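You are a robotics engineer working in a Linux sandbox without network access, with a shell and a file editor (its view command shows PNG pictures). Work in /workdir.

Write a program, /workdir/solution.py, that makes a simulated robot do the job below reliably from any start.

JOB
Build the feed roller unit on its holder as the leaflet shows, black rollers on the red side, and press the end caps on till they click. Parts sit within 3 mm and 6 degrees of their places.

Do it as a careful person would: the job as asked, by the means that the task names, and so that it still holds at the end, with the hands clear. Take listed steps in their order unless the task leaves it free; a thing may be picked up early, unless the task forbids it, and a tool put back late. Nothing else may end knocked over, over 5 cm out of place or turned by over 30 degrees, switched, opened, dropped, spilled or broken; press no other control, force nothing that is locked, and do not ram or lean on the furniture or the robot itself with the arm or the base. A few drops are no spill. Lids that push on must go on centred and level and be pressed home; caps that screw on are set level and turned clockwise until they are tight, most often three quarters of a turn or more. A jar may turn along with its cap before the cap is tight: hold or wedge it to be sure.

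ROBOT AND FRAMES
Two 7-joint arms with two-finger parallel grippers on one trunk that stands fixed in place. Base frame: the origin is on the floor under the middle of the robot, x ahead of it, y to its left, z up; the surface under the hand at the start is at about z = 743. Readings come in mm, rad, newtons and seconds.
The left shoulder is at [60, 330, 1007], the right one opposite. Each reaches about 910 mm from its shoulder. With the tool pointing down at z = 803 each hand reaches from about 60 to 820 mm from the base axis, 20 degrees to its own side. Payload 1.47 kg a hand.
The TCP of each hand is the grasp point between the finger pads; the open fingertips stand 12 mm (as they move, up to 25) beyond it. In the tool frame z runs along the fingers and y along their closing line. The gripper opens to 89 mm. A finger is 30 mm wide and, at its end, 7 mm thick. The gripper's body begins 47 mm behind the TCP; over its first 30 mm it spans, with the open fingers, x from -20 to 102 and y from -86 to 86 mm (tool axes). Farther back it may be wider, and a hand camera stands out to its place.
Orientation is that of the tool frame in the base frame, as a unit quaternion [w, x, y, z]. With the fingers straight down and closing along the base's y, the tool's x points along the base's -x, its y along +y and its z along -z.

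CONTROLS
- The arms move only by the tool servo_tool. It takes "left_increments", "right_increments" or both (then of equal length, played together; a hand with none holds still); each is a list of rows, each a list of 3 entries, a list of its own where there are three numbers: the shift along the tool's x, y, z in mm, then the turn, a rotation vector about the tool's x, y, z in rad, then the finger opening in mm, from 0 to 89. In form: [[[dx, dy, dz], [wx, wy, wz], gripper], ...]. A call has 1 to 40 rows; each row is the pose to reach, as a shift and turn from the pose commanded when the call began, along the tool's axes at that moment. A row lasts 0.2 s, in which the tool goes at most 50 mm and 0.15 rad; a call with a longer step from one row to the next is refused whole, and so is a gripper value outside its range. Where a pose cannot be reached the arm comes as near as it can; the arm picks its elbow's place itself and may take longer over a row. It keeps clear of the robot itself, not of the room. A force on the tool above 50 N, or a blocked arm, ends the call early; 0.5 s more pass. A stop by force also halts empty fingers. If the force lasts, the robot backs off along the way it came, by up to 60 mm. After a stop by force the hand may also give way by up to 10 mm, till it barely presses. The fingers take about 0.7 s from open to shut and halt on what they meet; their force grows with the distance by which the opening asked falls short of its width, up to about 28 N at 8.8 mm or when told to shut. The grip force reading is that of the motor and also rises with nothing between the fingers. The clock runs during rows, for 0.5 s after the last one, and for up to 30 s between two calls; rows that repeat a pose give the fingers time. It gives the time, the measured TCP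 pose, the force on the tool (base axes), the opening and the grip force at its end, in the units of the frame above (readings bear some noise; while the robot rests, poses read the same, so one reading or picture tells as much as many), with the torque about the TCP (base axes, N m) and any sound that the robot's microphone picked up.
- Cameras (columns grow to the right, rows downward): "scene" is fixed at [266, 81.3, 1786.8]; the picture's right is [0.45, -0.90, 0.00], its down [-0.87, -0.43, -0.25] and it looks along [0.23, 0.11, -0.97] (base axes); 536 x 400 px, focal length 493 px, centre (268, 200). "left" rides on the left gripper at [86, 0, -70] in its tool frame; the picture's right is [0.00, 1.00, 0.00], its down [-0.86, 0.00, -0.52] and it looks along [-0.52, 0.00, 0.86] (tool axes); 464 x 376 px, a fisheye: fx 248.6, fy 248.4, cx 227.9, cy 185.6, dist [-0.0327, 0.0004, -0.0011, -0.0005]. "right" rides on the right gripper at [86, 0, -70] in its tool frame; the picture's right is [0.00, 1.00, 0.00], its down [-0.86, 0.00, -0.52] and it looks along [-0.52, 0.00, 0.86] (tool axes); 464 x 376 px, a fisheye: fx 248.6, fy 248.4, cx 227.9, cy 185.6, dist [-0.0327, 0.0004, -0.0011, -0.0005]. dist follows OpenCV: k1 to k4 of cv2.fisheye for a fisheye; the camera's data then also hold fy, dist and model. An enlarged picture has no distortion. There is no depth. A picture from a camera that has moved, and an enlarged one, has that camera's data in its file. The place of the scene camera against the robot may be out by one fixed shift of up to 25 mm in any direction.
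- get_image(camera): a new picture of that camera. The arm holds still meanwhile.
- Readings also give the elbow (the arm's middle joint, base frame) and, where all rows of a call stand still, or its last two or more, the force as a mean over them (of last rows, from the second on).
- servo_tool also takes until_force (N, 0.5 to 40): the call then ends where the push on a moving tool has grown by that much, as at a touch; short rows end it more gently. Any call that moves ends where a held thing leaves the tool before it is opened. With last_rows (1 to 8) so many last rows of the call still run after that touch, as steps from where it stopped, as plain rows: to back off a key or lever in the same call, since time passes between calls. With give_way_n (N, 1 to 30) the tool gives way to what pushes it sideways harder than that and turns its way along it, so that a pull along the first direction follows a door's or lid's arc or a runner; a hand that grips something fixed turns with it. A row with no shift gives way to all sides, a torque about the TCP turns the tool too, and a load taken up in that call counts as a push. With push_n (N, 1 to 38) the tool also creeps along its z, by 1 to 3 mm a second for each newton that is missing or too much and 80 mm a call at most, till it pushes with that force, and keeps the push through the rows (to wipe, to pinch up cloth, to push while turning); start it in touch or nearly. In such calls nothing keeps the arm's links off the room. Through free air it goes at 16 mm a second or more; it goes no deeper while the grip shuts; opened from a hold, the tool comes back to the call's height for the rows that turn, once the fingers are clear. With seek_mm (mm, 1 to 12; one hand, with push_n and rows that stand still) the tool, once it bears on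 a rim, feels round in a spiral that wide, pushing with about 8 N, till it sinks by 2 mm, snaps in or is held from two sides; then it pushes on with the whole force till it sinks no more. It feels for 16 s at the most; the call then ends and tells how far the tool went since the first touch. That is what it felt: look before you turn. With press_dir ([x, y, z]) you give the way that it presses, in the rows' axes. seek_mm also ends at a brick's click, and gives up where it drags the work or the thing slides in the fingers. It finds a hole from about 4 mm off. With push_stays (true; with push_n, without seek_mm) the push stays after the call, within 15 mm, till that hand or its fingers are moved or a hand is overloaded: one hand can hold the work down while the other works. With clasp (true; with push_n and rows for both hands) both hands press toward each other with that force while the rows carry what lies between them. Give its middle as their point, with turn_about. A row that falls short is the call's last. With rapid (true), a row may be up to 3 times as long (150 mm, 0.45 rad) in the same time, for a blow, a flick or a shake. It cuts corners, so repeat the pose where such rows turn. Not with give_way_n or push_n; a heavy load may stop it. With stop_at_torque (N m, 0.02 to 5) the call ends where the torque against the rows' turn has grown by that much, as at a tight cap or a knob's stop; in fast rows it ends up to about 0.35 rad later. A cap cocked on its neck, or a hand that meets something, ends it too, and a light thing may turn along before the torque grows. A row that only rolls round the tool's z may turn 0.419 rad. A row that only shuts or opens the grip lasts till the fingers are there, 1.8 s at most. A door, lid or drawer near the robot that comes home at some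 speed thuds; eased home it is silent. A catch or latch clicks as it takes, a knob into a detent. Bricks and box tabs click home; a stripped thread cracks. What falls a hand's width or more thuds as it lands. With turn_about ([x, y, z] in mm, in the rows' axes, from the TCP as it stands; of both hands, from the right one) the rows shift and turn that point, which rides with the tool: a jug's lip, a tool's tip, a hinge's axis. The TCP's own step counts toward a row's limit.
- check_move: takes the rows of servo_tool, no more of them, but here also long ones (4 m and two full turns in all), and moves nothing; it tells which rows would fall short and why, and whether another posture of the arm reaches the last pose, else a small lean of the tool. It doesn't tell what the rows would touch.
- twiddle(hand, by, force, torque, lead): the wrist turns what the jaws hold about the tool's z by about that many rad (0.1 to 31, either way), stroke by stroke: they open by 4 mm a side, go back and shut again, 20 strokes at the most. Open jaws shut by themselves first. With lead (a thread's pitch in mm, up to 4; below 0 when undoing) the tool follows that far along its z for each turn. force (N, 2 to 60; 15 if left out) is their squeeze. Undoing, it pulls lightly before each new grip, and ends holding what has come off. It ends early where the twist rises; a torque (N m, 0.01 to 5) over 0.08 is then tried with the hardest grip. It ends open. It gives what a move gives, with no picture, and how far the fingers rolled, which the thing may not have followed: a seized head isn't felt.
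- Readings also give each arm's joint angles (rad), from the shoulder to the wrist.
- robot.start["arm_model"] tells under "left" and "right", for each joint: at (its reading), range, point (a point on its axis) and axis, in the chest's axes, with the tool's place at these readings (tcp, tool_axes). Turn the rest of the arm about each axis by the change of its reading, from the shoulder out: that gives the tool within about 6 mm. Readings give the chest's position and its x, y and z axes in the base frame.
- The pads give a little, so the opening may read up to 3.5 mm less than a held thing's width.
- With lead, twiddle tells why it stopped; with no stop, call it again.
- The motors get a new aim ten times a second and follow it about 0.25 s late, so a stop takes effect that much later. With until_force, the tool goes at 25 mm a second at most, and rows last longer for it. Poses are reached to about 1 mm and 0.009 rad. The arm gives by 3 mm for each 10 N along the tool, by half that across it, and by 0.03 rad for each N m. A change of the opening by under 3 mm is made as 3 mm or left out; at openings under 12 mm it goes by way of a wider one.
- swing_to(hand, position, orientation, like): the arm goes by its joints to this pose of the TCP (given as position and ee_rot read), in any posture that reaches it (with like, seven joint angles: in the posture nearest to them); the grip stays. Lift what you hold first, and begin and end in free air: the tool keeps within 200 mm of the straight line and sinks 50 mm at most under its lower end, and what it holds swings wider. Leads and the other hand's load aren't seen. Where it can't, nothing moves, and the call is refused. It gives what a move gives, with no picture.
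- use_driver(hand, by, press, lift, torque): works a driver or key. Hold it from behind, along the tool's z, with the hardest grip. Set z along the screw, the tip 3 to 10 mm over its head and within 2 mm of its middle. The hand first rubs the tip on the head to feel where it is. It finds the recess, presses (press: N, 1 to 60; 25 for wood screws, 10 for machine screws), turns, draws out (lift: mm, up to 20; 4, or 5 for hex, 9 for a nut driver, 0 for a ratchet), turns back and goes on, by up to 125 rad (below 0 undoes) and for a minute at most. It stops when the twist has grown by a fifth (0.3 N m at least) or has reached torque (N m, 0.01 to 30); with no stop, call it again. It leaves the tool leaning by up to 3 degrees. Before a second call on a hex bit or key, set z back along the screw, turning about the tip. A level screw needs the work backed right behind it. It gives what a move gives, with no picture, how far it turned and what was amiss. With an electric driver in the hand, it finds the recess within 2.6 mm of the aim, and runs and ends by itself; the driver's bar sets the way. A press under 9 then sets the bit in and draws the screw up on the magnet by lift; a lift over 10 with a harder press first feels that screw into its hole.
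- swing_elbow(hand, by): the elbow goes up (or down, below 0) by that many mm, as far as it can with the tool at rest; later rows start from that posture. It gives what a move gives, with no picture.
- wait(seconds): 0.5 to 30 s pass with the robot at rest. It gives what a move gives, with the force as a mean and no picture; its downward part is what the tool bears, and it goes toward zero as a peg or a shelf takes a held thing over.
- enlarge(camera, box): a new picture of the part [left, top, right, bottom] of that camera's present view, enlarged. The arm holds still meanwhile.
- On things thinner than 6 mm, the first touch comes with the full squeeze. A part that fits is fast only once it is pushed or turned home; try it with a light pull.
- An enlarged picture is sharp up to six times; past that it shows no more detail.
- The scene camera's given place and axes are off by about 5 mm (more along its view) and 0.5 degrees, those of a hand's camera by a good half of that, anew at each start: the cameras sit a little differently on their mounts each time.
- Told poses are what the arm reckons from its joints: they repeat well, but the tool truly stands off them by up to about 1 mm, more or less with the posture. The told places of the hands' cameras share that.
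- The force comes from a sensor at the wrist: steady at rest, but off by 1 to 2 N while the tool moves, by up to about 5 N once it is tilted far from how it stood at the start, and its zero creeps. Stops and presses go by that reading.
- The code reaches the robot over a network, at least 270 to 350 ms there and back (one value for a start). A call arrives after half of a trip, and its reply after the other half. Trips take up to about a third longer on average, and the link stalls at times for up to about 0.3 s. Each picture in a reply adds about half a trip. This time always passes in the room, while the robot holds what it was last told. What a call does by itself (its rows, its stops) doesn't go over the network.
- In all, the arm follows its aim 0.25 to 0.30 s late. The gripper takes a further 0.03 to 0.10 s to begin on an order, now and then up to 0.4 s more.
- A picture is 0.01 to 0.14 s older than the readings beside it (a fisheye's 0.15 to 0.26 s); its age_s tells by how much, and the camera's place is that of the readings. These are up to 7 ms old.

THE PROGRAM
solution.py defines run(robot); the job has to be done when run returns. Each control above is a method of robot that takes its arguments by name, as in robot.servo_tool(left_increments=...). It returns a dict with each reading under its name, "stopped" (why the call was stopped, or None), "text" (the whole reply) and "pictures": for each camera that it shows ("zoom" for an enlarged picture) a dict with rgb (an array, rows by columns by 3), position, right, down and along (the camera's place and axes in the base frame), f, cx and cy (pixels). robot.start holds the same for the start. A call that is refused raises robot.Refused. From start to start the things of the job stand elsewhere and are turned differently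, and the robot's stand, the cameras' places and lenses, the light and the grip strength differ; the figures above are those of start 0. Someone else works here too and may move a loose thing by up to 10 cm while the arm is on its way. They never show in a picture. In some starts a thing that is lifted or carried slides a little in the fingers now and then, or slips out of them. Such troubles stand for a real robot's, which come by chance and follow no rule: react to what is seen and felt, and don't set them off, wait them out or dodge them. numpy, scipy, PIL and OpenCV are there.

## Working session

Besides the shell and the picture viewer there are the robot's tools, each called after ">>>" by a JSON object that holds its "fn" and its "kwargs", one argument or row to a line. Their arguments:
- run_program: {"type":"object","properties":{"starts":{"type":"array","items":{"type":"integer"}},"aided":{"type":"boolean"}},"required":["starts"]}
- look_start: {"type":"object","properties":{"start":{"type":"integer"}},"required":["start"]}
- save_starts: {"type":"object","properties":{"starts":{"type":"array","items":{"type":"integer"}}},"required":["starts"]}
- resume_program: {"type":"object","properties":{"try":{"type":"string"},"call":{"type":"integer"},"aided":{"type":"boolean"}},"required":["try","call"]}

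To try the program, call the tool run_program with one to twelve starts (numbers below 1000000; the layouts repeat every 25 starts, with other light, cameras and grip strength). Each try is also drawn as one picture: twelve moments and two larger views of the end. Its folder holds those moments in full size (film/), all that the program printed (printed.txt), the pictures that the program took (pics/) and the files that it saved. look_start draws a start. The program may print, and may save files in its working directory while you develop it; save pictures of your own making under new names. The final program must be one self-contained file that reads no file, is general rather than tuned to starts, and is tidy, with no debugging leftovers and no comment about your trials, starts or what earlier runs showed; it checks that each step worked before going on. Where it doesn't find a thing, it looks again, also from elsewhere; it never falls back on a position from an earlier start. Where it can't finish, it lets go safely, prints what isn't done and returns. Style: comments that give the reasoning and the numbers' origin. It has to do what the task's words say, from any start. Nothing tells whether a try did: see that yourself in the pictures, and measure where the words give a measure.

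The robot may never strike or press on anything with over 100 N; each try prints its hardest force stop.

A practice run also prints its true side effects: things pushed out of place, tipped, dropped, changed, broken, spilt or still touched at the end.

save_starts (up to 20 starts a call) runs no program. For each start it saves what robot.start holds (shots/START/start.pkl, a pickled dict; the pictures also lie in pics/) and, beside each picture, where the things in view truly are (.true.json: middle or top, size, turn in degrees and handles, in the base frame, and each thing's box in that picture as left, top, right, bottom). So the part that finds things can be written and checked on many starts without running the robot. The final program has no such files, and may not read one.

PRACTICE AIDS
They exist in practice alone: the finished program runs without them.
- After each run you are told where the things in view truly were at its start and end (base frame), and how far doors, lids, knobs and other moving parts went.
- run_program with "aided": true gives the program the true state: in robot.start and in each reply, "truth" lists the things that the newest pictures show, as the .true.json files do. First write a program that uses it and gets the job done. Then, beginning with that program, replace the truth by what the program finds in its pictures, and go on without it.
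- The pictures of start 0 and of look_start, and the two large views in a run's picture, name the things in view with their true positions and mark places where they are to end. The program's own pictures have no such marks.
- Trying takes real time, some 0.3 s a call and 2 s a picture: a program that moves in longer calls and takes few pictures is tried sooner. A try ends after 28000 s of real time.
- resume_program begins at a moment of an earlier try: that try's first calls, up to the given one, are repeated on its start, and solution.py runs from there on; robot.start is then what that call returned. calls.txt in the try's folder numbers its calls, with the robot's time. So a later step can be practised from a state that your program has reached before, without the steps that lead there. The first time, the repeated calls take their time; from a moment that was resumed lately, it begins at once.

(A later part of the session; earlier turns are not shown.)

```bash
cd /workdir && cat build.sh && wc -l src/*.py solution.py && cat dev/t_det.py && ls runs
```

```text
#!/bin/sh
# with extra files: dev build; without: final build (lines ending in "# dev" are dropped)
cd /workdir
if [ $# -gt 0 ]; then cat src/*.py "$@" > solution.py; else cat src/*.py | grep -v '# dev$' > solution.py; fi
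python3 -m py_compile solution.py; rm -rf __pycache__; python3 dev/lint.py; date
    13 src/a_head.py
   259 src/b_vision.py
   242 src/c_arm.py
   196 src/d_parts.py
   268 src/e_find.py
   363 src/f_plan.py
   228 src/g_look.py
   391 src/h_job.py
  1926 solution.py
  3886 total
from load import *
for d in sorted(sum([glob.glob('/workdir/runs/'+a+'*') for a in sys.argv[1:]],[])):
    R=loadrun(d.split('/')[-1])['rec']; i0=[i for i,r in enumerate(R) if i>2 and r['name']!='zoom'][0]; i0-=4*(d.split('/')[-1]>'017'); R=R[i0:i0+30]
    S=Scene(); S.holder=H=Pose(*R[0]['arms']['left'][2:]); S.table=H.p[2]-26; S.fixed=[Thing(HOLDER,H.moved(-26*UP))]
    n=0
    for r in R:
        if r['name']=='zoom':
            p=pic(r)
            for t in detect(p,ON_THE_MAT,p.on_plane(p.size/2,S.table*UP),140):
                if S.is_ours(t,p): S.note(t); n+=1
    L,q=find_leaflet([pic(r) for r in R if r['name']!='zoom'],H); S.fixed.append(Thing(LEAFLET,L))
    S.loose=[t for t in S.loose if S.is_ours(t,None)]
    print(d.split('/')[-1],n,round(q,2),H.local(L.p)[:2].round(),[(k.name,[(H.local(t.pose.p)[:2].round().tolist(),round(float(t.support),2)) for t in S.stock(k)]) for k in ON_THE_MAT if len(S.stock(k))!=k.count],flush=True)
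003_start2
004_start0
005_start17
006_start17
007_start19
007_start2
007_start21
007_start4
008_start0
009_start0
009_start9
010_start9
011_start15
011_start19
011_start2
011_start22
011_start23
011_start24
011_start3
011_start6
012_start1
012_start11
012_start4
012_start5
012_start7
012_start8
013_start10
013_start12
013_start13
013_start14
014_start26
014_start27
014_start29
014_start30
014_start32
014_start33
014_start47
014_start49
015_start10
015_start11
015_start12
015_start13
015_start14
015_start16
016_start10
016_start11
016_start12
016_start13
016_start14
016_start16
017_start50
017_start51
017_start52
017_start53
017_start54
017_start55
017_start56
017_start57
017_start58
017_start59
017_start60
017_start61
018_start51
018_start53
018_start58
018_start60
```

```bash
cd /workdir && cat src/a_head.py src/b_vision.py
```

```text
"""Builds the feed roller unit on its holder."""
import re
from contextlib import suppress
from copy import copy
from functools import cached_property

import cv2
import numpy as np
from scipy.ndimage import map_coordinates
from scipy.optimize import least_squares
from scipy.spatial import cKDTree
from scipy.spatial.transform import Rotation
EXPLAINED, STEPS, RAW = [], [], []  # dev


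# --------------------------------------------------------------------------------------
# Geometry and pictures
# --------------------------------------------------------------------------------------

UP = np.array([0.0, 0.0, 1.0])


def unit(v):
    return v / np.maximum(np.linalg.norm(v, axis=-1, keepdims=True), 1e-9)


def wrap(angle):
    return (angle + np.pi) % (2 * np.pi) - np.pi


def heading(v):
    return np.arctan2(v[1], v[0])


def turn(vector):
    return Rotation.from_rotvec(vector).as_matrix()


def turn_z(angle):
    c, s = np.cos(angle), np.sin(angle)
    return np.array([[c, -s, 0.0], [s, c, 0.0], [0.0, 0.0, 1.0]])


class Pose:
    """A place and three axes (the columns of R)."""

    def __init__(self, p=(0.0, 0.0, 0.0), R=None):
        self.p = np.array(p, float)
        self.R = np.eye(3) if R is None else R

    def __call__(self, points):
        return np.asarray(points, float) @ self.R.T + self.p

    def __mul__(self, other):
        return Pose(self(other.p), self.R @ other.R)

    def inverse(self):
        return Pose(-self.p @ self.R, self.R.T)

    def local(self, points):
        return (np.asarray(points, float) - self.p) @ self.R

    def moved(self, shift):
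        return Pose(self.p + shift, self.R)

    def nudged(self, change):
        """Shifted by change[:3] and turned by change[3:] about its own place, in outer axes."""
        return Pose(self.p + change[:3], turn(change[3:]) @ self.R)

    def tilt(self):
        return np.arccos(np.clip(self.R[2, 2], -1, 1))


class Picture:
    """A picture with its camera; `mount` corrects the told place of that camera."""

    def __init__(self, data, mount=None):
        self.told = Pose(data["position"], np.column_stack([data["right"], data["down"], data["along"]]))
        self.eye = self.told * mount if mount else self.told
        self.rgb = np.asarray(data["rgb"])
        self.size = np.array(self.rgb.shape[1::-1])
        self.f = np.array([data["f"], data.get("fy", data["f"])])
        # The told centre counts from the picture's corner, array indices from a pixel's middle.
        self.centre = np.array([data["cx"], data["cy"]]) - 0.5
        self.dist = data["dist"] if data.get("model") == "fisheye" else None

    def _stretch(self, angle):
        return 1 + sum(k * angle ** (2 * i + 2) for i, k in enumerate(self.dist))

    def project(self, points, eye=None):
        q = (eye or self.eye).local(points)
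        if self.dist is None:
            return self.centre + self.f * q[..., :2] / np.maximum(q[..., 2:], 1e-3)
        angle = np.arctan2(np.linalg.norm(q[..., :2], axis=-1, keepdims=True), q[..., 2:])
        angle = np.minimum(angle, 1.5)
        return self.centre + self.f * unit(q[..., :2]) * angle * self._stretch(angle)

    def rays(self, pixels):
        q = (np.asarray(pixels, float) - self.centre) / self.f
        ahead = np.ones_like(q[..., :1])
        if self.dist is not None:
            angle = bent = np.linalg.norm(q, axis=-1, keepdims=True)
            for _ in range(5):
                angle = bent / self._stretch(angle)
            q, ahead = unit(q) * np.sin(angle), np.cos(angle)
        return unit(np.concatenate([q, ahead], -1)) @ self.eye.R.T

    def on_plane(self, pixels, point, normal=UP):
        rays = self.rays(pixels)
        return self.eye.p + rays * ((point - self.eye.p) @ normal / (rays @ normal))[..., None]

    def scale(self, point):
        """Pixels for each mm at that point."""
        return self.f[0] / self.eye.local(point)[2]

    def inside(self, pixels, margin=2):
        return np.all((pixels >= margin) & (pixels <= self.size - 1 - margin), -1)

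    def colours(self, points):
        """The colours seen at those points; NaN outside the picture."""
        pixels = self.project(points)
        at = np.clip(np.round(pixels), 0, self.size - 1).astype(int)
        return np.where(self.inside(pixels, 0)[..., None], self.rgb[at[..., 1], at[..., 0]], np.nan)

    @cached_property
    def edges(self):
        """Sub-pixel edge points and their normals, from the colour channel that shows each best."""
        # The square root evens out the contrast between dark and bright parts.
        smooth = cv2.GaussianBlur(np.sqrt(self.rgb.astype(np.float32) + 12) * 22, (0, 0), 1.1)
        gx, gy = (cv2.Sobel(smooth, cv2.CV_32F, i, 1 - i) for i in (1, 0))
        best = np.argmax(gx ** 2 + gy ** 2, 2)[..., None]
        gx, gy = (np.take_along_axis(g, best, 2)[..., 0] for g in (gx, gy))
        strength = np.hypot(gx, gy)
        # Most of a picture is plain, so a low quantile of the slope measures its grain.
        grain = max(np.percentile(strength, 35), 2.0)
        rows, cols = np.nonzero(cv2.Canny((8 * gx).astype(np.int16), (8 * gy).astype(np.int16),
                                          8 * 2.4 * grain, 8 * 4.2 * grain, L2gradient=True))
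        normals = unit(np.column_stack([gx[rows, cols], gy[rows, cols]]).astype(float))
        points = np.column_stack([cols, rows]).astype(float)
        before, at, after = (map_coordinates(strength, (points + s * normals).T[::-1], order=1)
                             for s in (-1, 0, 1))
        peak = np.clip(0.5 * (after - before) / np.maximum(2 * at - before - after, 1e-3), -0.7, 0.7)
        return points + peak[:, None] * normals, normals

    @cached_property
    def edge_tree(self):
        return cKDTree(self.edges[0])

    @cached_property
    def edge_gaps(self):
        """For each of 12 directions, the distance of each pixel to an edge that runs that way."""
        points, normals = self.edges
        at = np.clip(np.round(points), 0, self.size - 1).astype(int)
        gaps = []
        for angle in np.arange(12) * np.pi / 12:
            alike = np.abs(normals @ [np.cos(angle), np.sin(angle)]) > np.cos(np.radians(18))
            blank = np.ones(self.size[::-1], np.uint8)
            blank[at[alike, 1], at[alike, 0]] = 0
            gaps.append(np.minimum(cv2.distanceTransform(blank, cv2.DIST_L2, 3), 50))
        return gaps

    def draw(self, outline, pose):
        """Pixels and normals of an outline (points and tangents in a thing's own frame)."""
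        pixels = self.project(pose(outline[:, :3]))
        along = unit(self.project(pose(outline[:, :3] + 0.05 * outline[:, 3:])) - pixels)
        return pixels, np.column_stack([-along[:, 1], along[:, 0]])

    def pair(self, pixels, normals, gate):
        """For each drawn point the nearest edge point that runs the same way, and whether there is one."""
        points, edge_normals = self.edges
        if len(points) < 30 or not len(pixels):
            return pixels, np.zeros(len(pixels), bool)
        gap, index = self.edge_tree.query(pixels, k=20)
        gap[np.abs(np.einsum("nkd,nd->nk", edge_normals[index], normals)) < np.cos(np.radians(25))] = np.inf
        found = points[index[np.arange(len(index)), gap.argmin(1)]]
        across = np.abs(np.sum((found - pixels) * normals, 1))
        return found, (gap.min(1) < gate + 1) & (across < gate)

    def search(self, outline, pose, reach, slack=2.0, count=1):
        """Pixel shifts (up to `reach`) that lay the outline on edges, each with its share of support."""
        pixels, normals = self.draw(outline, pose)
        n = int(min(reach, self.size.max()))
        votes = np.zeros((2 * n + 1, 2 * n + 1), np.float32)
        bins = np.round(np.arctan2(normals[:, 1], normals[:, 0]) * 12 / np.pi).astype(int) % 12
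        near = {b: np.exp(-0.5 * (self.edge_gaps[b] / np.float32(slack)) ** 2) for b in set(bins)}
        for (x, y), b in zip(np.round(pixels).astype(int), bins):
            x0, y0 = max(x - n, 0), max(y - n, 0)
            x1, y1 = min(x + n + 1, self.size[0]), min(y + n + 1, self.size[1])
            if x1 > x0 and y1 > y0:
                votes[y0 - y + n:y1 - y + n, x0 - x + n:x1 - x + n] += near[b][y0:y1, x0:x1]
        peaks = []
        for _ in range(count):
            _, top, _, where = cv2.minMaxLoc(votes)
            peaks.append((np.array(where) - n, top / max(len(pixels), 1)))
            cv2.circle(votes, where, int(2 * slack) + 1, 0, -1)
        return peaks


def fit(pictures, shape, pose, freedom, gate=4.0):
    """Moves a shape till its outline lies on the pictures' edges. Gives its pose and its support.

    `shape(eye)` is the outline seen from a place in the thing's own frame. Each row of `freedom`
    is a way in which the pose may change (shift and turn), as large as that change is likely to be.
    The support is the share of the outline that ends within 1.2 px of an edge.
    """
    freedom = np.asarray(freedom, float)
    amounts = np.zeros(len(freedom))
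    support = 0.0
    for width in (gate, gate, 0.7 * gate, 0.5 * gate, 2.0, 1.5, 1.2):
        now = pose.nudged(amounts @ freedom)
        slopes, misses, hits, total = [np.eye(len(freedom))], [-amounts], 0, 0
        for picture in pictures:
            outline = shape(now.local(picture.eye.p))
            pixels, normals = picture.draw(outline, now)
            found, good = picture.pair(pixels, normals, width)
            hits += good.sum()
            # An outline that is mostly out of view must not pass on a few points.
            total += max(picture.inside(pixels).sum(), 0.6 * len(pixels))
            miss = np.sum((found - pixels) * normals, 1)[good]
            weight = 1 / np.sqrt(1 + (2.5 * miss / width) ** 2)
            moved = [picture.project(now.nudged(1e-3 * way)(outline[good, :3])) for way in freedom]
            slopes.append(weight[:, None] * np.column_stack(
                [1e3 * np.sum((m - pixels[good]) * normals[good], 1) for m in moved]))
            misses.append(weight * miss)
        support = hits / max(total, 1)
        amounts += np.linalg.lstsq(np.vstack(slopes), np.concatenate(misses), rcond=None)[0]
    return pose.nudged(amounts @ freedom), support


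def locate(picture, shape, guesses, freedom, reach, slack=2.0, tries=3):
    """Looks for a shape within `reach` mm of each guessed pose, at the guess's height, and fits it."""
    starts = []
    for guess in guesses:
        outline = shape(guess.local(picture.eye.p))
        if len(outline) < 8:
            continue
        middle = guess(outline[:, :3].mean(0))
        for shift, share in picture.search(outline, guess, reach * abs(picture.scale(middle)), slack, tries):
            starts.append((share, guess.moved(picture.on_plane(picture.project(middle) + shift, middle) - middle)))
    starts.sort(key=lambda start: -start[0])
    fits = [fit([picture], shape, start, freedom, 2 * slack) for _, start in starts[:tries]]
    return max(fits, key=lambda result: result[1], default=(guesses[0], 0.0))


def shifts(size, *ways):
    return [np.r_[size * np.asarray(way, float), 0, 0, 0] for way in ways]


def turns(size, *axes):
    return [np.r_[0, 0, 0, size * np.asarray(axis, float)] for axis in axes]


SLIDE = shifts(10, (1, 0, 0), (0, 1, 0))
SLIDE_AND_TURN = SLIDE + turns(0.05, UP)


def circle(radius, z, x=0.0, count=36):
    a = (np.arange(count) + 0.5) * 2 * np.pi / count
    c, s = np.cos(a), np.sin(a)
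    return np.column_stack([x + radius * c, radius * s, np.full(count, z), -s, c, 0 * a])


def line(a, b, count):
    a, b = np.asarray(a, float), np.asarray(b, float)
    points = a + ((np.arange(count) + 0.5) / count)[:, None] * (b - a)
    return np.hstack([points, np.tile(unit(b - a), (count, 1))])


def rectangle(x0, x1, y0, y1, z, step):
    corners = np.array([(x0, y0, z), (x1, y0, z), (x1, y1, z), (x0, y1, z)], float)
    return np.vstack([line(a, b, int(np.linalg.norm(b - a) / step) + 1)
                      for a, b in zip(corners, np.roll(corners, -1, 0))])
```

```bash
cd /workdir && cat src/c_arm.py src/d_parts.py
```

```text
# --------------------------------------------------------------------------------------
# Arms
# --------------------------------------------------------------------------------------
# A stance of the tool is (x, y, z, azimuth, lean). The azimuth is the side on which the hand's
# camera stands; the lean tips the fingers toward that side. The pads stay upright at any lean,
# so a leaning hand still holds a part upright, and it reaches up to 140 mm farther.

# From arm_model: shoulder to wrist when stretched, and the wrist's place behind and beside the TCP.
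ARM_LENGTH, WRIST_BEHIND, WRIST_BESIDE = 648.9, 247.0, 76.0
# The last joint turns 175 degrees either way from "camera outward"; the elbow's swing uses up 35.
MAX_TWIST = np.radians(140)
# With more slack than this the wrist is within 230 mm of the shoulder, and the elbow sinks.
CRAMPED = 420.0


class Trouble(Exception):
    """Something did not work out, but may at another try."""


class Slip(Trouble):
    """A part has left the fingers."""


class GiveUp(Exception):
    """The job cannot be finished."""


def tool_pose(stance):
    c, s = np.cos(stance[4]), np.sin(stance[4])
    return Pose(stance[:3], turn_z(stance[3]) @ np.array([[c, 0, s], [0, -1, 0], [s, 0, -c]]))


def stance_for(point, in_tool, azimuth, lean):
    """The stance that brings a point of the tool frame to a point of the room."""
    axes = tool_pose([0, 0, 0, azimuth, lean]).R
    return np.r_[point - axes @ np.asarray(in_tool, float), azimuth, lean]


def raised(stance, height):
    return stance + [0, 0, height, 0, 0]


def finger_length(opening):
    """Fingertips beyond the TCP: they swing on 57 mm links, from 25 mm at 16 mm open to 12 at 89."""
    return np.sqrt(57.0 ** 2 - ((opening - 16) / 2) ** 2) - 32.0


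def hand_boxes(inner, outer):
    """The hand as boxes (x0, x1, |y|0, |y|1, z0, z1), its fingers anywhere between two openings.

    Sizes are from the robot's description and from side views of the gripper.
    """
    tip, a, b = finger_length(inner), inner / 2, outer / 2
    return np.array([
        (-15, 15, a, b + 7, tip - 13, tip),  # fingertips
        (-15, 15, a, b + 14, tip - 42, tip - 12),  # fingers
        (-17, 17, a, b + 21, tip - 56, tip - 41),  # hinges
        (-17, 17, a, b + 39, tip - 66, tip - 54),  # links
        (-17, 17, a, 57 + 0.34 * outer, -100, tip - 64),  # knuckles
        (-34, 34, 0, 56, -160, -47),  # body
        (-59, -33, 0, 20, -128, -84),  # box on its back
        (33, 85, 0, 10, -135, -82),  # camera strut
        (72, 116, 0, 18, -102, -60),  # camera
        (-50, 50, 0, 55, -300, -160),  # flange and wrist
    ], float)


class Arm:
    def __init__(self, cell, side):
        self.cell, self.side = cell, side
        self.sign = 1 if side == "left" else -1
        self.shoulder = np.add(cell.readings["chest position"], [60.0, 330.0 * self.sign, 0.0])
        self.opening = 89.0
        self.lens = Picture(cell.call("get_image", camera=side)["pictures"][side])
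        self.told_mount = self.pose.inverse() * self.lens.told
        self.sent = Pose()  # all moves asked for, summed up
        self.mount = Pose()  # correction of the told camera, found by calibration
        self.holder = None  # the holder's pose as this arm's joints reckon it

    def reading(self, name):
        return np.array(self.cell.readings[f"{self.side}_{name}"], float)

    @property
    def pose(self):
        return Pose(self.reading("position"), Rotation.from_quat(np.roll(self.reading("ee_rot"), -1)).as_matrix())

    @property
    def eye(self):
        return self.pose * self.told_mount * self.mount

    @property
    def stance(self):
        pose = self.pose
        azimuth = heading(pose.R[:, 1]) + np.pi / 2
        # The wrist's rolls tell on which side of its stop the hand is, and so which way it can turn.
        about = heading(pose.p - self.reading("elbow")) + self.sign * self.reading("joint angles")[[4, 6]].sum()
        return np.r_[pose.p, about + wrap(azimuth - about), np.arctan2(pose.R[2, 0], -pose.R[2, 2])]

    def outward(self, point):
        return heading(point[:2] - self.shoulder[:2])

    def unwound(self, stance):
        out = self.outward(stance)
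        return np.r_[stance[:3], out + wrap(stance[3] - out), stance[4]]

    def wrist(self, stance):
        pose = tool_pose(stance)
        on_axis = pose([0, 0, -WRIST_BEHIND])
        back = self.shoulder - on_axis
        return on_axis + WRIST_BESIDE * unit(back - (back @ pose.R[:, 2]) * pose.R[:, 2])

    def slack(self, stance):
        """How much farther the arm could stretch."""
        return ARM_LENGTH - np.linalg.norm(self.wrist(stance) - self.shoulder)

    def bend(self, stance):
        """How far the tool points below the forearm's line, with the elbow on top. Below 0 the arm has to wind up."""
        span, axis = self.wrist(stance) - self.shoulder, tool_pose(stance).R[:, 2]
        slope = np.arcsin(unit(span)[2]) - np.arccos(min(np.linalg.norm(span) / ARM_LENGTH, 1))
        return np.sin(slope) * axis[:2] @ unit(span[:2]) - np.cos(slope) * axis[2]

    def reaches(self, stance, slack=14.0):
        return self.slack(stance) > slack and abs(wrap(stance[3] - self.outward(stance))) < MAX_TWIST

    def within_reach(self, stance):
        """The stance, drawn level toward the shoulder as far as is needed to reach it."""
        stance = np.array(stance, float)
        for _ in range(4):
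            stance[:2] += max(4.0 - self.slack(stance), 0) * unit(self.shoulder[:2] - stance[:2])
        return stance

    def is_at(self, stance):
        miss = self.pose.inverse() * tool_pose(stance)
        return np.linalg.norm(miss.p) < 3 and Rotation.from_matrix(miss.R).magnitude() < 0.03

    def holds(self, hold):
        """The pads give, so a held part reads up to 3.5 mm too narrow; empty fingers shut right up."""
        return self.opening == 0 and hold.narrowest - 4.5 < self.reading("width") < hold.width + 2

    def boxes(self):
        width = float(self.reading("width"))
        return hand_boxes(*sorted([width, self.opening or width]))

    def wound_up(self):
        """Over many moves the upper arm rolls away, which lowers the elbow and eats up the wrist's range."""
        return np.any(np.abs(self.reading("joint angles")[[2, 4]]) > [0.9, 1.5])

    def unwind(self, stance):
        """Swings to the stance with the elbow on top."""
        out = self.outward(stance)
        quaternion = np.roll(Rotation.from_matrix(tool_pose(stance).R).as_quat(), 1)
        self.cell.call("swing_to", hand=self.side, position=stance[:3].tolist(), orientation=quaternion.tolist(),
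                       like=[float(q) for q in (-self.sign * out, 0, 0, 2, 0, 1.2, self.sign * (stance[3] - out))])

    def path(self, stances, step=45.0):
        """One stance for each row: straight legs that start and end gently, so no corner is cut."""
        rows = []
        for a, b in zip(stances, stances[1:]):
            length = max(np.linalg.norm(b[:3] - a[:3]) / step, np.linalg.norm(b[3:] - a[3:]) / 0.135)
            speeds = np.ones(max(int(np.ceil(length)), 1))
            if step > 10 and length > 0.3:
                speeds = np.r_[0.4, np.ones(int(np.ceil(max(length - 0.8, 0)))), 0.4]
            rows += [self.within_reach(a + (b - a) * t) for t in np.cumsum(speeds) / speeds.sum()]
        return rows

    def play(self, stances, **options):
        """Runs the rows, in as many calls as they need. Tells whether all of them ran.

        The rows count from the measured pose, so each call also makes up for what the last fell short.
        """
        stances = list(stances)
        while stances:
            start, rows, last = self.pose.inverse(), [], Pose()
            while stances and len(rows) < 40 and Rotation.from_matrix(last.R).magnitude() < 2.8:
                step = last.inverse() * start * tool_pose(stances[0])
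                twist = Rotation.from_matrix(step.R).as_rotvec()
                # A row may go 50 mm and 0.15 rad; a longer step is split.
                parts = np.ceil(max(np.linalg.norm(step.p) / 49, np.linalg.norm(twist) / 0.145, 1))
                if parts == 1:
                    stances.pop(0)
                last = last * Pose(step.p / parts, turn(twist / parts))
                rows.append([last.p.tolist(), Rotation.from_matrix(last.R).as_rotvec().tolist(), float(self.opening)])
            self.sent = self.sent * last
            if self.cell.call("servo_tool", **{f"{self.side}_increments": rows}, **options)["stopped"]:
                return False
        return True

    def move(self, *stances, step=45.0, settle=0, **options):
        rows = self.path([self.stance] + [self.unwound(s) for s in stances], step)
        return self.play(rows + rows[-1:] * settle, **options)

    def rise(self, height, step=20.0):
        return self.move(raised(self.stance, height), step=step)

    def retrace(self, mark):
        """Takes back all that was asked since `sent` read `mark`: a bent arm springs back without scraping."""
        back = self.sent.inverse() * mark
        twist = Rotation.from_matrix(back.R).as_rotvec()
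        rows = [[(t * back.p).tolist(), (t * twist).tolist(), float(self.opening)] for t in np.linspace(0.1, 1, 10)]
        self.cell.call("servo_tool", **{f"{self.side}_increments": rows})

    def grip(self, opening):
        self.opening = opening
        self.cell.call("servo_tool", **{f"{self.side}_increments": [[[0, 0, 0], [0, 0, 0], float(opening)]] * 2})
        return float(self.reading("width"))

    def snapshot(self):
        return Picture(self.cell.call("get_image", camera=self.side)["pictures"][self.side], self.mount)

    def zoom(self, points, margin):
        """An enlarged picture of those points and `margin` mm around them."""
        eye = self.eye
        around = margin * np.array([eye.R[:, 0], -eye.R[:, 0], eye.R[:, 1], -eye.R[:, 1]])
        pixels = self.lens.project((np.atleast_2d(points)[:, None] + around).reshape(-1, 3), eye)
        # A box under a sixth of the picture's width shows no more detail.
        half = np.clip(np.ptp(pixels, axis=0).max() / 2, self.lens.size[0] / 12, self.lens.size[1] / 2 - 1)
        middle = np.clip((pixels.min(0) + pixels.max(0)) / 2, half + 0.5, self.lens.size - half - 0.5)
        box = np.r_[middle - half, middle + half].tolist()
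        return Picture(self.cell.call("enlarge", camera=self.side, box=box)["pictures"]["zoom"], self.mount)


class Cell:
    """The link to the robot, with its newest readings."""

    def __init__(self, robot):
        self.robot = robot
        self.readings = dict(robot.start)
        self.replies = []  # dev
        self.clicks = 0
        self.arms = [Arm(self, "left"), Arm(self, "right")]

    def call(self, control, **arguments):
        try:
            reply = getattr(self.robot, control)(**arguments)
        except self.robot.Refused as refusal:
            raise Trouble(f"{control} was refused: {refusal}") from refusal
        self.readings.update(reply)
        self.replies.append(reply["text"])  # dev
        self.clicks += bool(re.search(r"heard:.*(snap|click)", reply["text"]))
        return reply


# --------------------------------------------------------------------------------------
# The things (sizes in mm, measured in calibrated close-ups)
# --------------------------------------------------------------------------------------
# The holder's frame lies in the middle of its top; x points to the red side, y to the red label.
HOLDER_HEIGHT, SHAFT_X = 26.0, 20.0
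LABEL = np.array([38.0, 28.6, 0.0])
HOLDER_OUTLINE = np.vstack([rectangle(-75, 75, -40, 40, 0, 5), rectangle(5.8, 70.2, 19.9, 37.3, 0, 2.5),
                            circle(4.4, -1.6, SHAFT_X, 20), circle(4.4, -1.6, -SHAFT_X, 20)])
HOLDER_CORNERS = np.array([(x, y, 0) for x in (-75, 75) for y in (-40, 40)], float)


def holder_shape(_eye):
    return HOLDER_OUTLINE


def block_points(length, width, height):
    """Points over the top and the sides of a block, as obstacles (x, y, z, radius)."""
    x, y = length / 2, width / 2
    rings = [rectangle(-x, x, -y, y, z, step) for z, step in ((height, 2.5), (height / 2, 8), (0, 10))]
    rings += [rectangle(-x + d, x - d, -y + d, y - d, height, 12) for d in np.arange(12, y, 12)]
    return np.vstack(rings)[:, :4] * [1, 1, 1, 0]


class Kind:
    """A sort of thing. Its own frame lies in the middle of its underside, z up.

    `bands` says how its top looks: (from radius, to radius, colour, least share of that colour).
    By its `colours` it is found however it lies.
    """

    is_rod = False
    foil_for = ()  # if it is large and flat: the colours of parts that can be made out on it

    def __init__(self, name, count, colours, width, height, bands):
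        self.name, self.count, self.colours, self.bands = name, count, colours.split(), bands
        self.length, self.width, self.height = width, width, height

    def top_shape(self, eye):
        """The outline without the lower part of a rod, which a rack or other parts hide."""
        outline = self.shape(eye)
        return outline[outline[:, 2] > self.height - 25]

    def seated_shape(self, eye):
        """The outline without what a shaft through the part's middle hides."""
        outline = self.top_shape(eye)
        toward, across, _ = (outline[:, :3] @ turn_z(heading(eye))).T
        return outline[self.is_rod | (toward > 0) | (np.abs(across) > SHAFT.width / 2)]

    def held_shape(self, eye):
        """The outline without the upper part of a rod, which the hand hides."""
        outline = self.shape(eye)
        return outline[outline[:, 2] < 30]

    def guesses(self, spot):
        """The poses that it may have when its bands are seen around that spot."""
        return [Pose(spot - self.height * UP)]

    def resting(self, spot, tilt=0.0, yaw=0.0):
        """Its pose on a spot of the mat: upright, on its side with its top toward `yaw`, or upside down."""
        axes = turn_z(yaw) @ turn([0, tilt, 0])
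        middle = spot + UP * (self.width if on_side(tilt) else self.height) / 2
        return Pose(middle - axes[:, 2] * self.height / 2, axes)


def on_side(tilt):
    return abs(np.cos(tilt)) < 0.5


class Turned(Kind):
    """A round part, given by the (radius, height) of its rims and those of its hole, from the bottom up."""

    def __init__(self, name, count, colours, profile, bands=(), hole=None, toothed=False):
        self.profile = np.array(profile, float)
        super().__init__(name, count, colours, 2 * self.profile[:, 0].max(), self.profile[-1, 1], bands)
        if hole is None:  # a bore for the shaft: 9.4 mm wide, with a 1 mm chamfer
            hole = [(4.7, self.height - 1.05), (5.7, self.height)]
        self.hole = np.array(hole or [(0, 0)], float)
        self.all_rims, self.plain_rims = (np.vstack([circle(r, z, count=int(22 + 2 * r)) for r, z in rims if r])
                                          for rims in (profile + hole, hole if toothed else profile + hole))
        self.is_rod = self.height > 3 * self.width
        if self.is_rod:
            self.bulk = np.array([(0, 0, z, self.width / 2) for z in np.arange(self.height - 4, 0, -5)])
        else:
            self.bulk = np.vstack([circle(self.width / 2, z, count=int(0.7 * self.width))
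                                   for z in (self.height, self.height / 2, 0)])[:, :4] * [1, 1, 1, 0]

    def shape(self, eye):
        aside = np.hypot(*eye[:2])
        side_view = aside > 1.5 * abs(eye[2] - self.height / 2)
        outline = [self.all_rims if side_view else self.plain_rims]
        for (r0, z0), (r1, z1) in zip(self.profile, self.profile[1:]):
            if r0 == r1 and (side_view or self.is_rod) and aside > 2 * r0:
                for side in (-1, 1):
                    flank = turn_z(heading(eye) + side * np.arccos(r0 / aside))[:, 0] * r0
                    count = int(3 + (z1 - z0) / 5)
                    outline.append(line(flank + z0 * UP, flank + z1 * UP, count + 10 * side_view))
        outline = np.vstack(outline)
        # A point is hidden if the line of sight passes through the part.
        along = outline[:, None, :3] + unit(eye - outline[:, :3])[:, None] * np.geomspace(0.4, 60, 14)[:, None]
        r, z = np.hypot(along[..., 0], along[..., 1]), along[..., 2]
        solid = ((z > 0) & (z < self.height) & (r < np.interp(z, *self.profile.T[::-1]) - 0.03)
                 & (r > np.interp(z, *self.hole.T[::-1]) + 0.03))
        return outline[~solid.any(1)]


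class Block(Kind):
    """A rectangular thing; its bands lie around a point `mark_x` along its length."""

    def __init__(self, name, count, colours, size, bands, mark_x=0.0, marks=()):
        super().__init__(name, count, colours, size[1], size[2], bands)
        self.length, self.mark_x = size[0], mark_x
        self.outline = np.vstack([rectangle(-size[0] / 2, size[0] / 2, -size[1] / 2, size[1] / 2, size[2], 4), *marks])
        self.bulk = block_points(*size)

    def shape(self, _eye):
        return self.outline

    def guesses(self, spot):
        angles = np.radians(np.arange(0, 360 if self.mark_x else 180, 4))
        return [Pose(spot - turn_z(a) @ [self.mark_x, 0, self.height], turn_z(a)) for a in angles]


PILLAR_X = 54.0
STEEL = Turned("short steel spacer", 4, "grey white", [(7.5, 0.4), (7.5, 9.4), (6.9, 10)],
               [(0, 3.5, "hollow", 0.7), (5.2, 7.2, "grey", 0.55), (9.5, 12, "mat", 0.5)])
BRASS = Turned("long brass spacer", 2, "gold", [(7.5, 0.4), (7.5, 17.4), (6.9, 18)],
               [(0, 3.5, "hollow", 0.7), (5.2, 7.2, "gold", 0.6), (9.5, 12, "mat", 0.4)])
WHITE = Turned("white roller", 2, "grey white", [(19.5, 1.1), (19.5, 20.9), (18.3, 22)],
               [(7, 12, "grey", 0.8), (13, 18, "white", 0.8), (22, 25, "mat", 0.3)])
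BLACK = Turned("black roller", 2, "dark white", [(19.5, 2.2), (19.5, 19.7), (18.4, 20.9), (12.7, 21.1), (12, 22)],
               [(7, 11, "grey", 0.75), (14, 18.5, "dark", 0.7), (22, 25, "mat", 0.3)])
YELLOW = Turned("yellow gear", 1, "gold", [(22, 0), (22, 12)],
                [(0, 6, "gold", 0.4), (7, 13, "yellow", 0.8), (16, 19.5, "yellow", 0.8), (24, 27, "mat", 0.3)],
                toothed=True)
BLUE = Turned("blue wheel", 1, "blue", [(14, 0), (14, 12)],
              [(6.5, 12.5, "blue", 0.8), (16, 19, "mat", 0.35)], toothed=True)
CAP = Turned("end cap", 2, "red", [(8, 0.5), (8, 11.8), (5, 14.3)],
             [(0, 3, "red", 0.6), (0, 7, "red", 0.75), (10.5, 13, "mat", 0.4)], hole=[(3.5, 0), (0, 10)])
SHAFT = Turned("shaft", 2, "grey white", [(3.5, 0), (4.5, 1), (4.5, 138.5), (3.5, 139.1), (3.5, 147), (2.5, 148.1)],
               hole=[])
PILLAR = Turned("pillar", 2, "dark", [(2.4, 0), (3.5, 1.1), (3.5, 8.9), (6, 9), (6, 91.7), (3.5, 92), (3.5, 99.6),
                                      (2.4, 100.7)], hole=[])
PLATE = Block("bearing plate", 2, "grey white", (132, 26, 12), [(6.3, 8, "gold", 0.5), (9.7, 12.3, "grey", 0.7)],
              SHAFT_X, [circle(r, 12, side * x, 24) for r, x in ((8.5, SHAFT_X), (5.85, SHAFT_X), (4.85, PILLAR_X))
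                        for side in (-1, 1)])
RACK = Block("rack", 2, "white", (100, 60, 34), [(0, 27, "white", 0.7), (61, 66, "mat", 0.35)])
RACK.foil_for = ("dark", "gold", "red", "blue")
ON_THE_MAT = (STEEL, BRASS, WHITE, BLACK, YELLOW, BLUE, CAP, PLATE, RACK)
ALIKE_IN_GLARE = ({YELLOW, WHITE}, {BRASS, STEEL})
# A rack holds a shaft and a pillar, this far from its middle and with their feet this high.
RACK_X, RACK_FLOOR = 24.0, 12.0
HOLDER = Block("holder", 1, "dark", (150, 80, HOLDER_HEIGHT), ())
HOLDER.foil_for = ("white", "gold", "red", "blue")
HOLDER.bulk = np.vstack([HOLDER.bulk] + [block_points(22, 24, 8) + [x, 0, 0, 0] for x in (-86, 86)])  # its lugs
STICKER = Block("red label", 1, "red", (65, 18, 0), ())
STICKER.foil_for = ("white", "gold", "blue")
# The leaflet is an A3 board that leans back by 25 degrees.
LEAFLET = Kind("leaflet", 1, "white", 420.0, 272.0, ())
LEAFLET.bulk = np.array([(x, -up * np.sin(0.42), up * np.cos(0.42), 8)
                         for x in np.linspace(-210, 210, 25) for up in np.linspace(0, 300, 18)])


# How high above a part's underside the fingers take it: flat parts by the fingertips' lower corner,
# clear of the mat; rods by the middle of the pads, with the rod's top clear of the palm.
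GRIP_HEIGHT = {STEEL: 2.5, CAP: 2.5, PLATE: 3, YELLOW: 3, BLUE: 3, BRASS: 6, WHITE: 7, BLACK: 7,
               SHAFT: 112, PILLAR: 78}
HOLE_DEPTH, PIN_LENGTH = 20.0, 9.0
TIP_Z = SHAFT.height - HOLE_DEPTH


class Seat:
    """Where a part ends in the holder's frame, and how far it slides down to get there."""

    def __init__(self, step, kind, x, z, travel):
        self.kind, self.x, self.z, self.travel = kind, x, z, travel
        self.name = f"step {step}: {kind.name}" + (" on the red side" if x > 0 else " on the plain side" if x else "")

    def pose(self, holder):
        return holder * Pose([self.x, 0, self.z])


def leaflet_seats():
    """The leaflet's steps 2 to 12. Of each pair, the first part goes on the red side."""
    seats, z = [Seat(2, SHAFT, x, -HOLE_DEPTH, HOLE_DEPTH) for x in (SHAFT_X, -SHAFT_X)], 0.0
    for step, kinds in enumerate(([PLATE], [STEEL, STEEL], [BLACK, WHITE], [BRASS, BRASS], [BLACK, WHITE],
                                  [STEEL, STEEL], [PILLAR, PILLAR], [PLATE], [YELLOW, BLUE], [CAP, CAP]), 3):
        if PILLAR in kinds:
            seats += [Seat(step, PILLAR, x, PLATE.height - PIN_LENGTH, PIN_LENGTH) for x in (PILLAR_X, -PILLAR_X)]
            z = PLATE.height + PILLAR.height - 2 * PIN_LENGTH  # the top plate rests on the pillars
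        else:
            places = [0.0] if PLATE in kinds else [SHAFT_X, -SHAFT_X]
            seats += [Seat(step, kind, x, z, TIP_Z - z) for kind, x in zip(kinds, places)]
            z += kinds[0].height
    return seats
```

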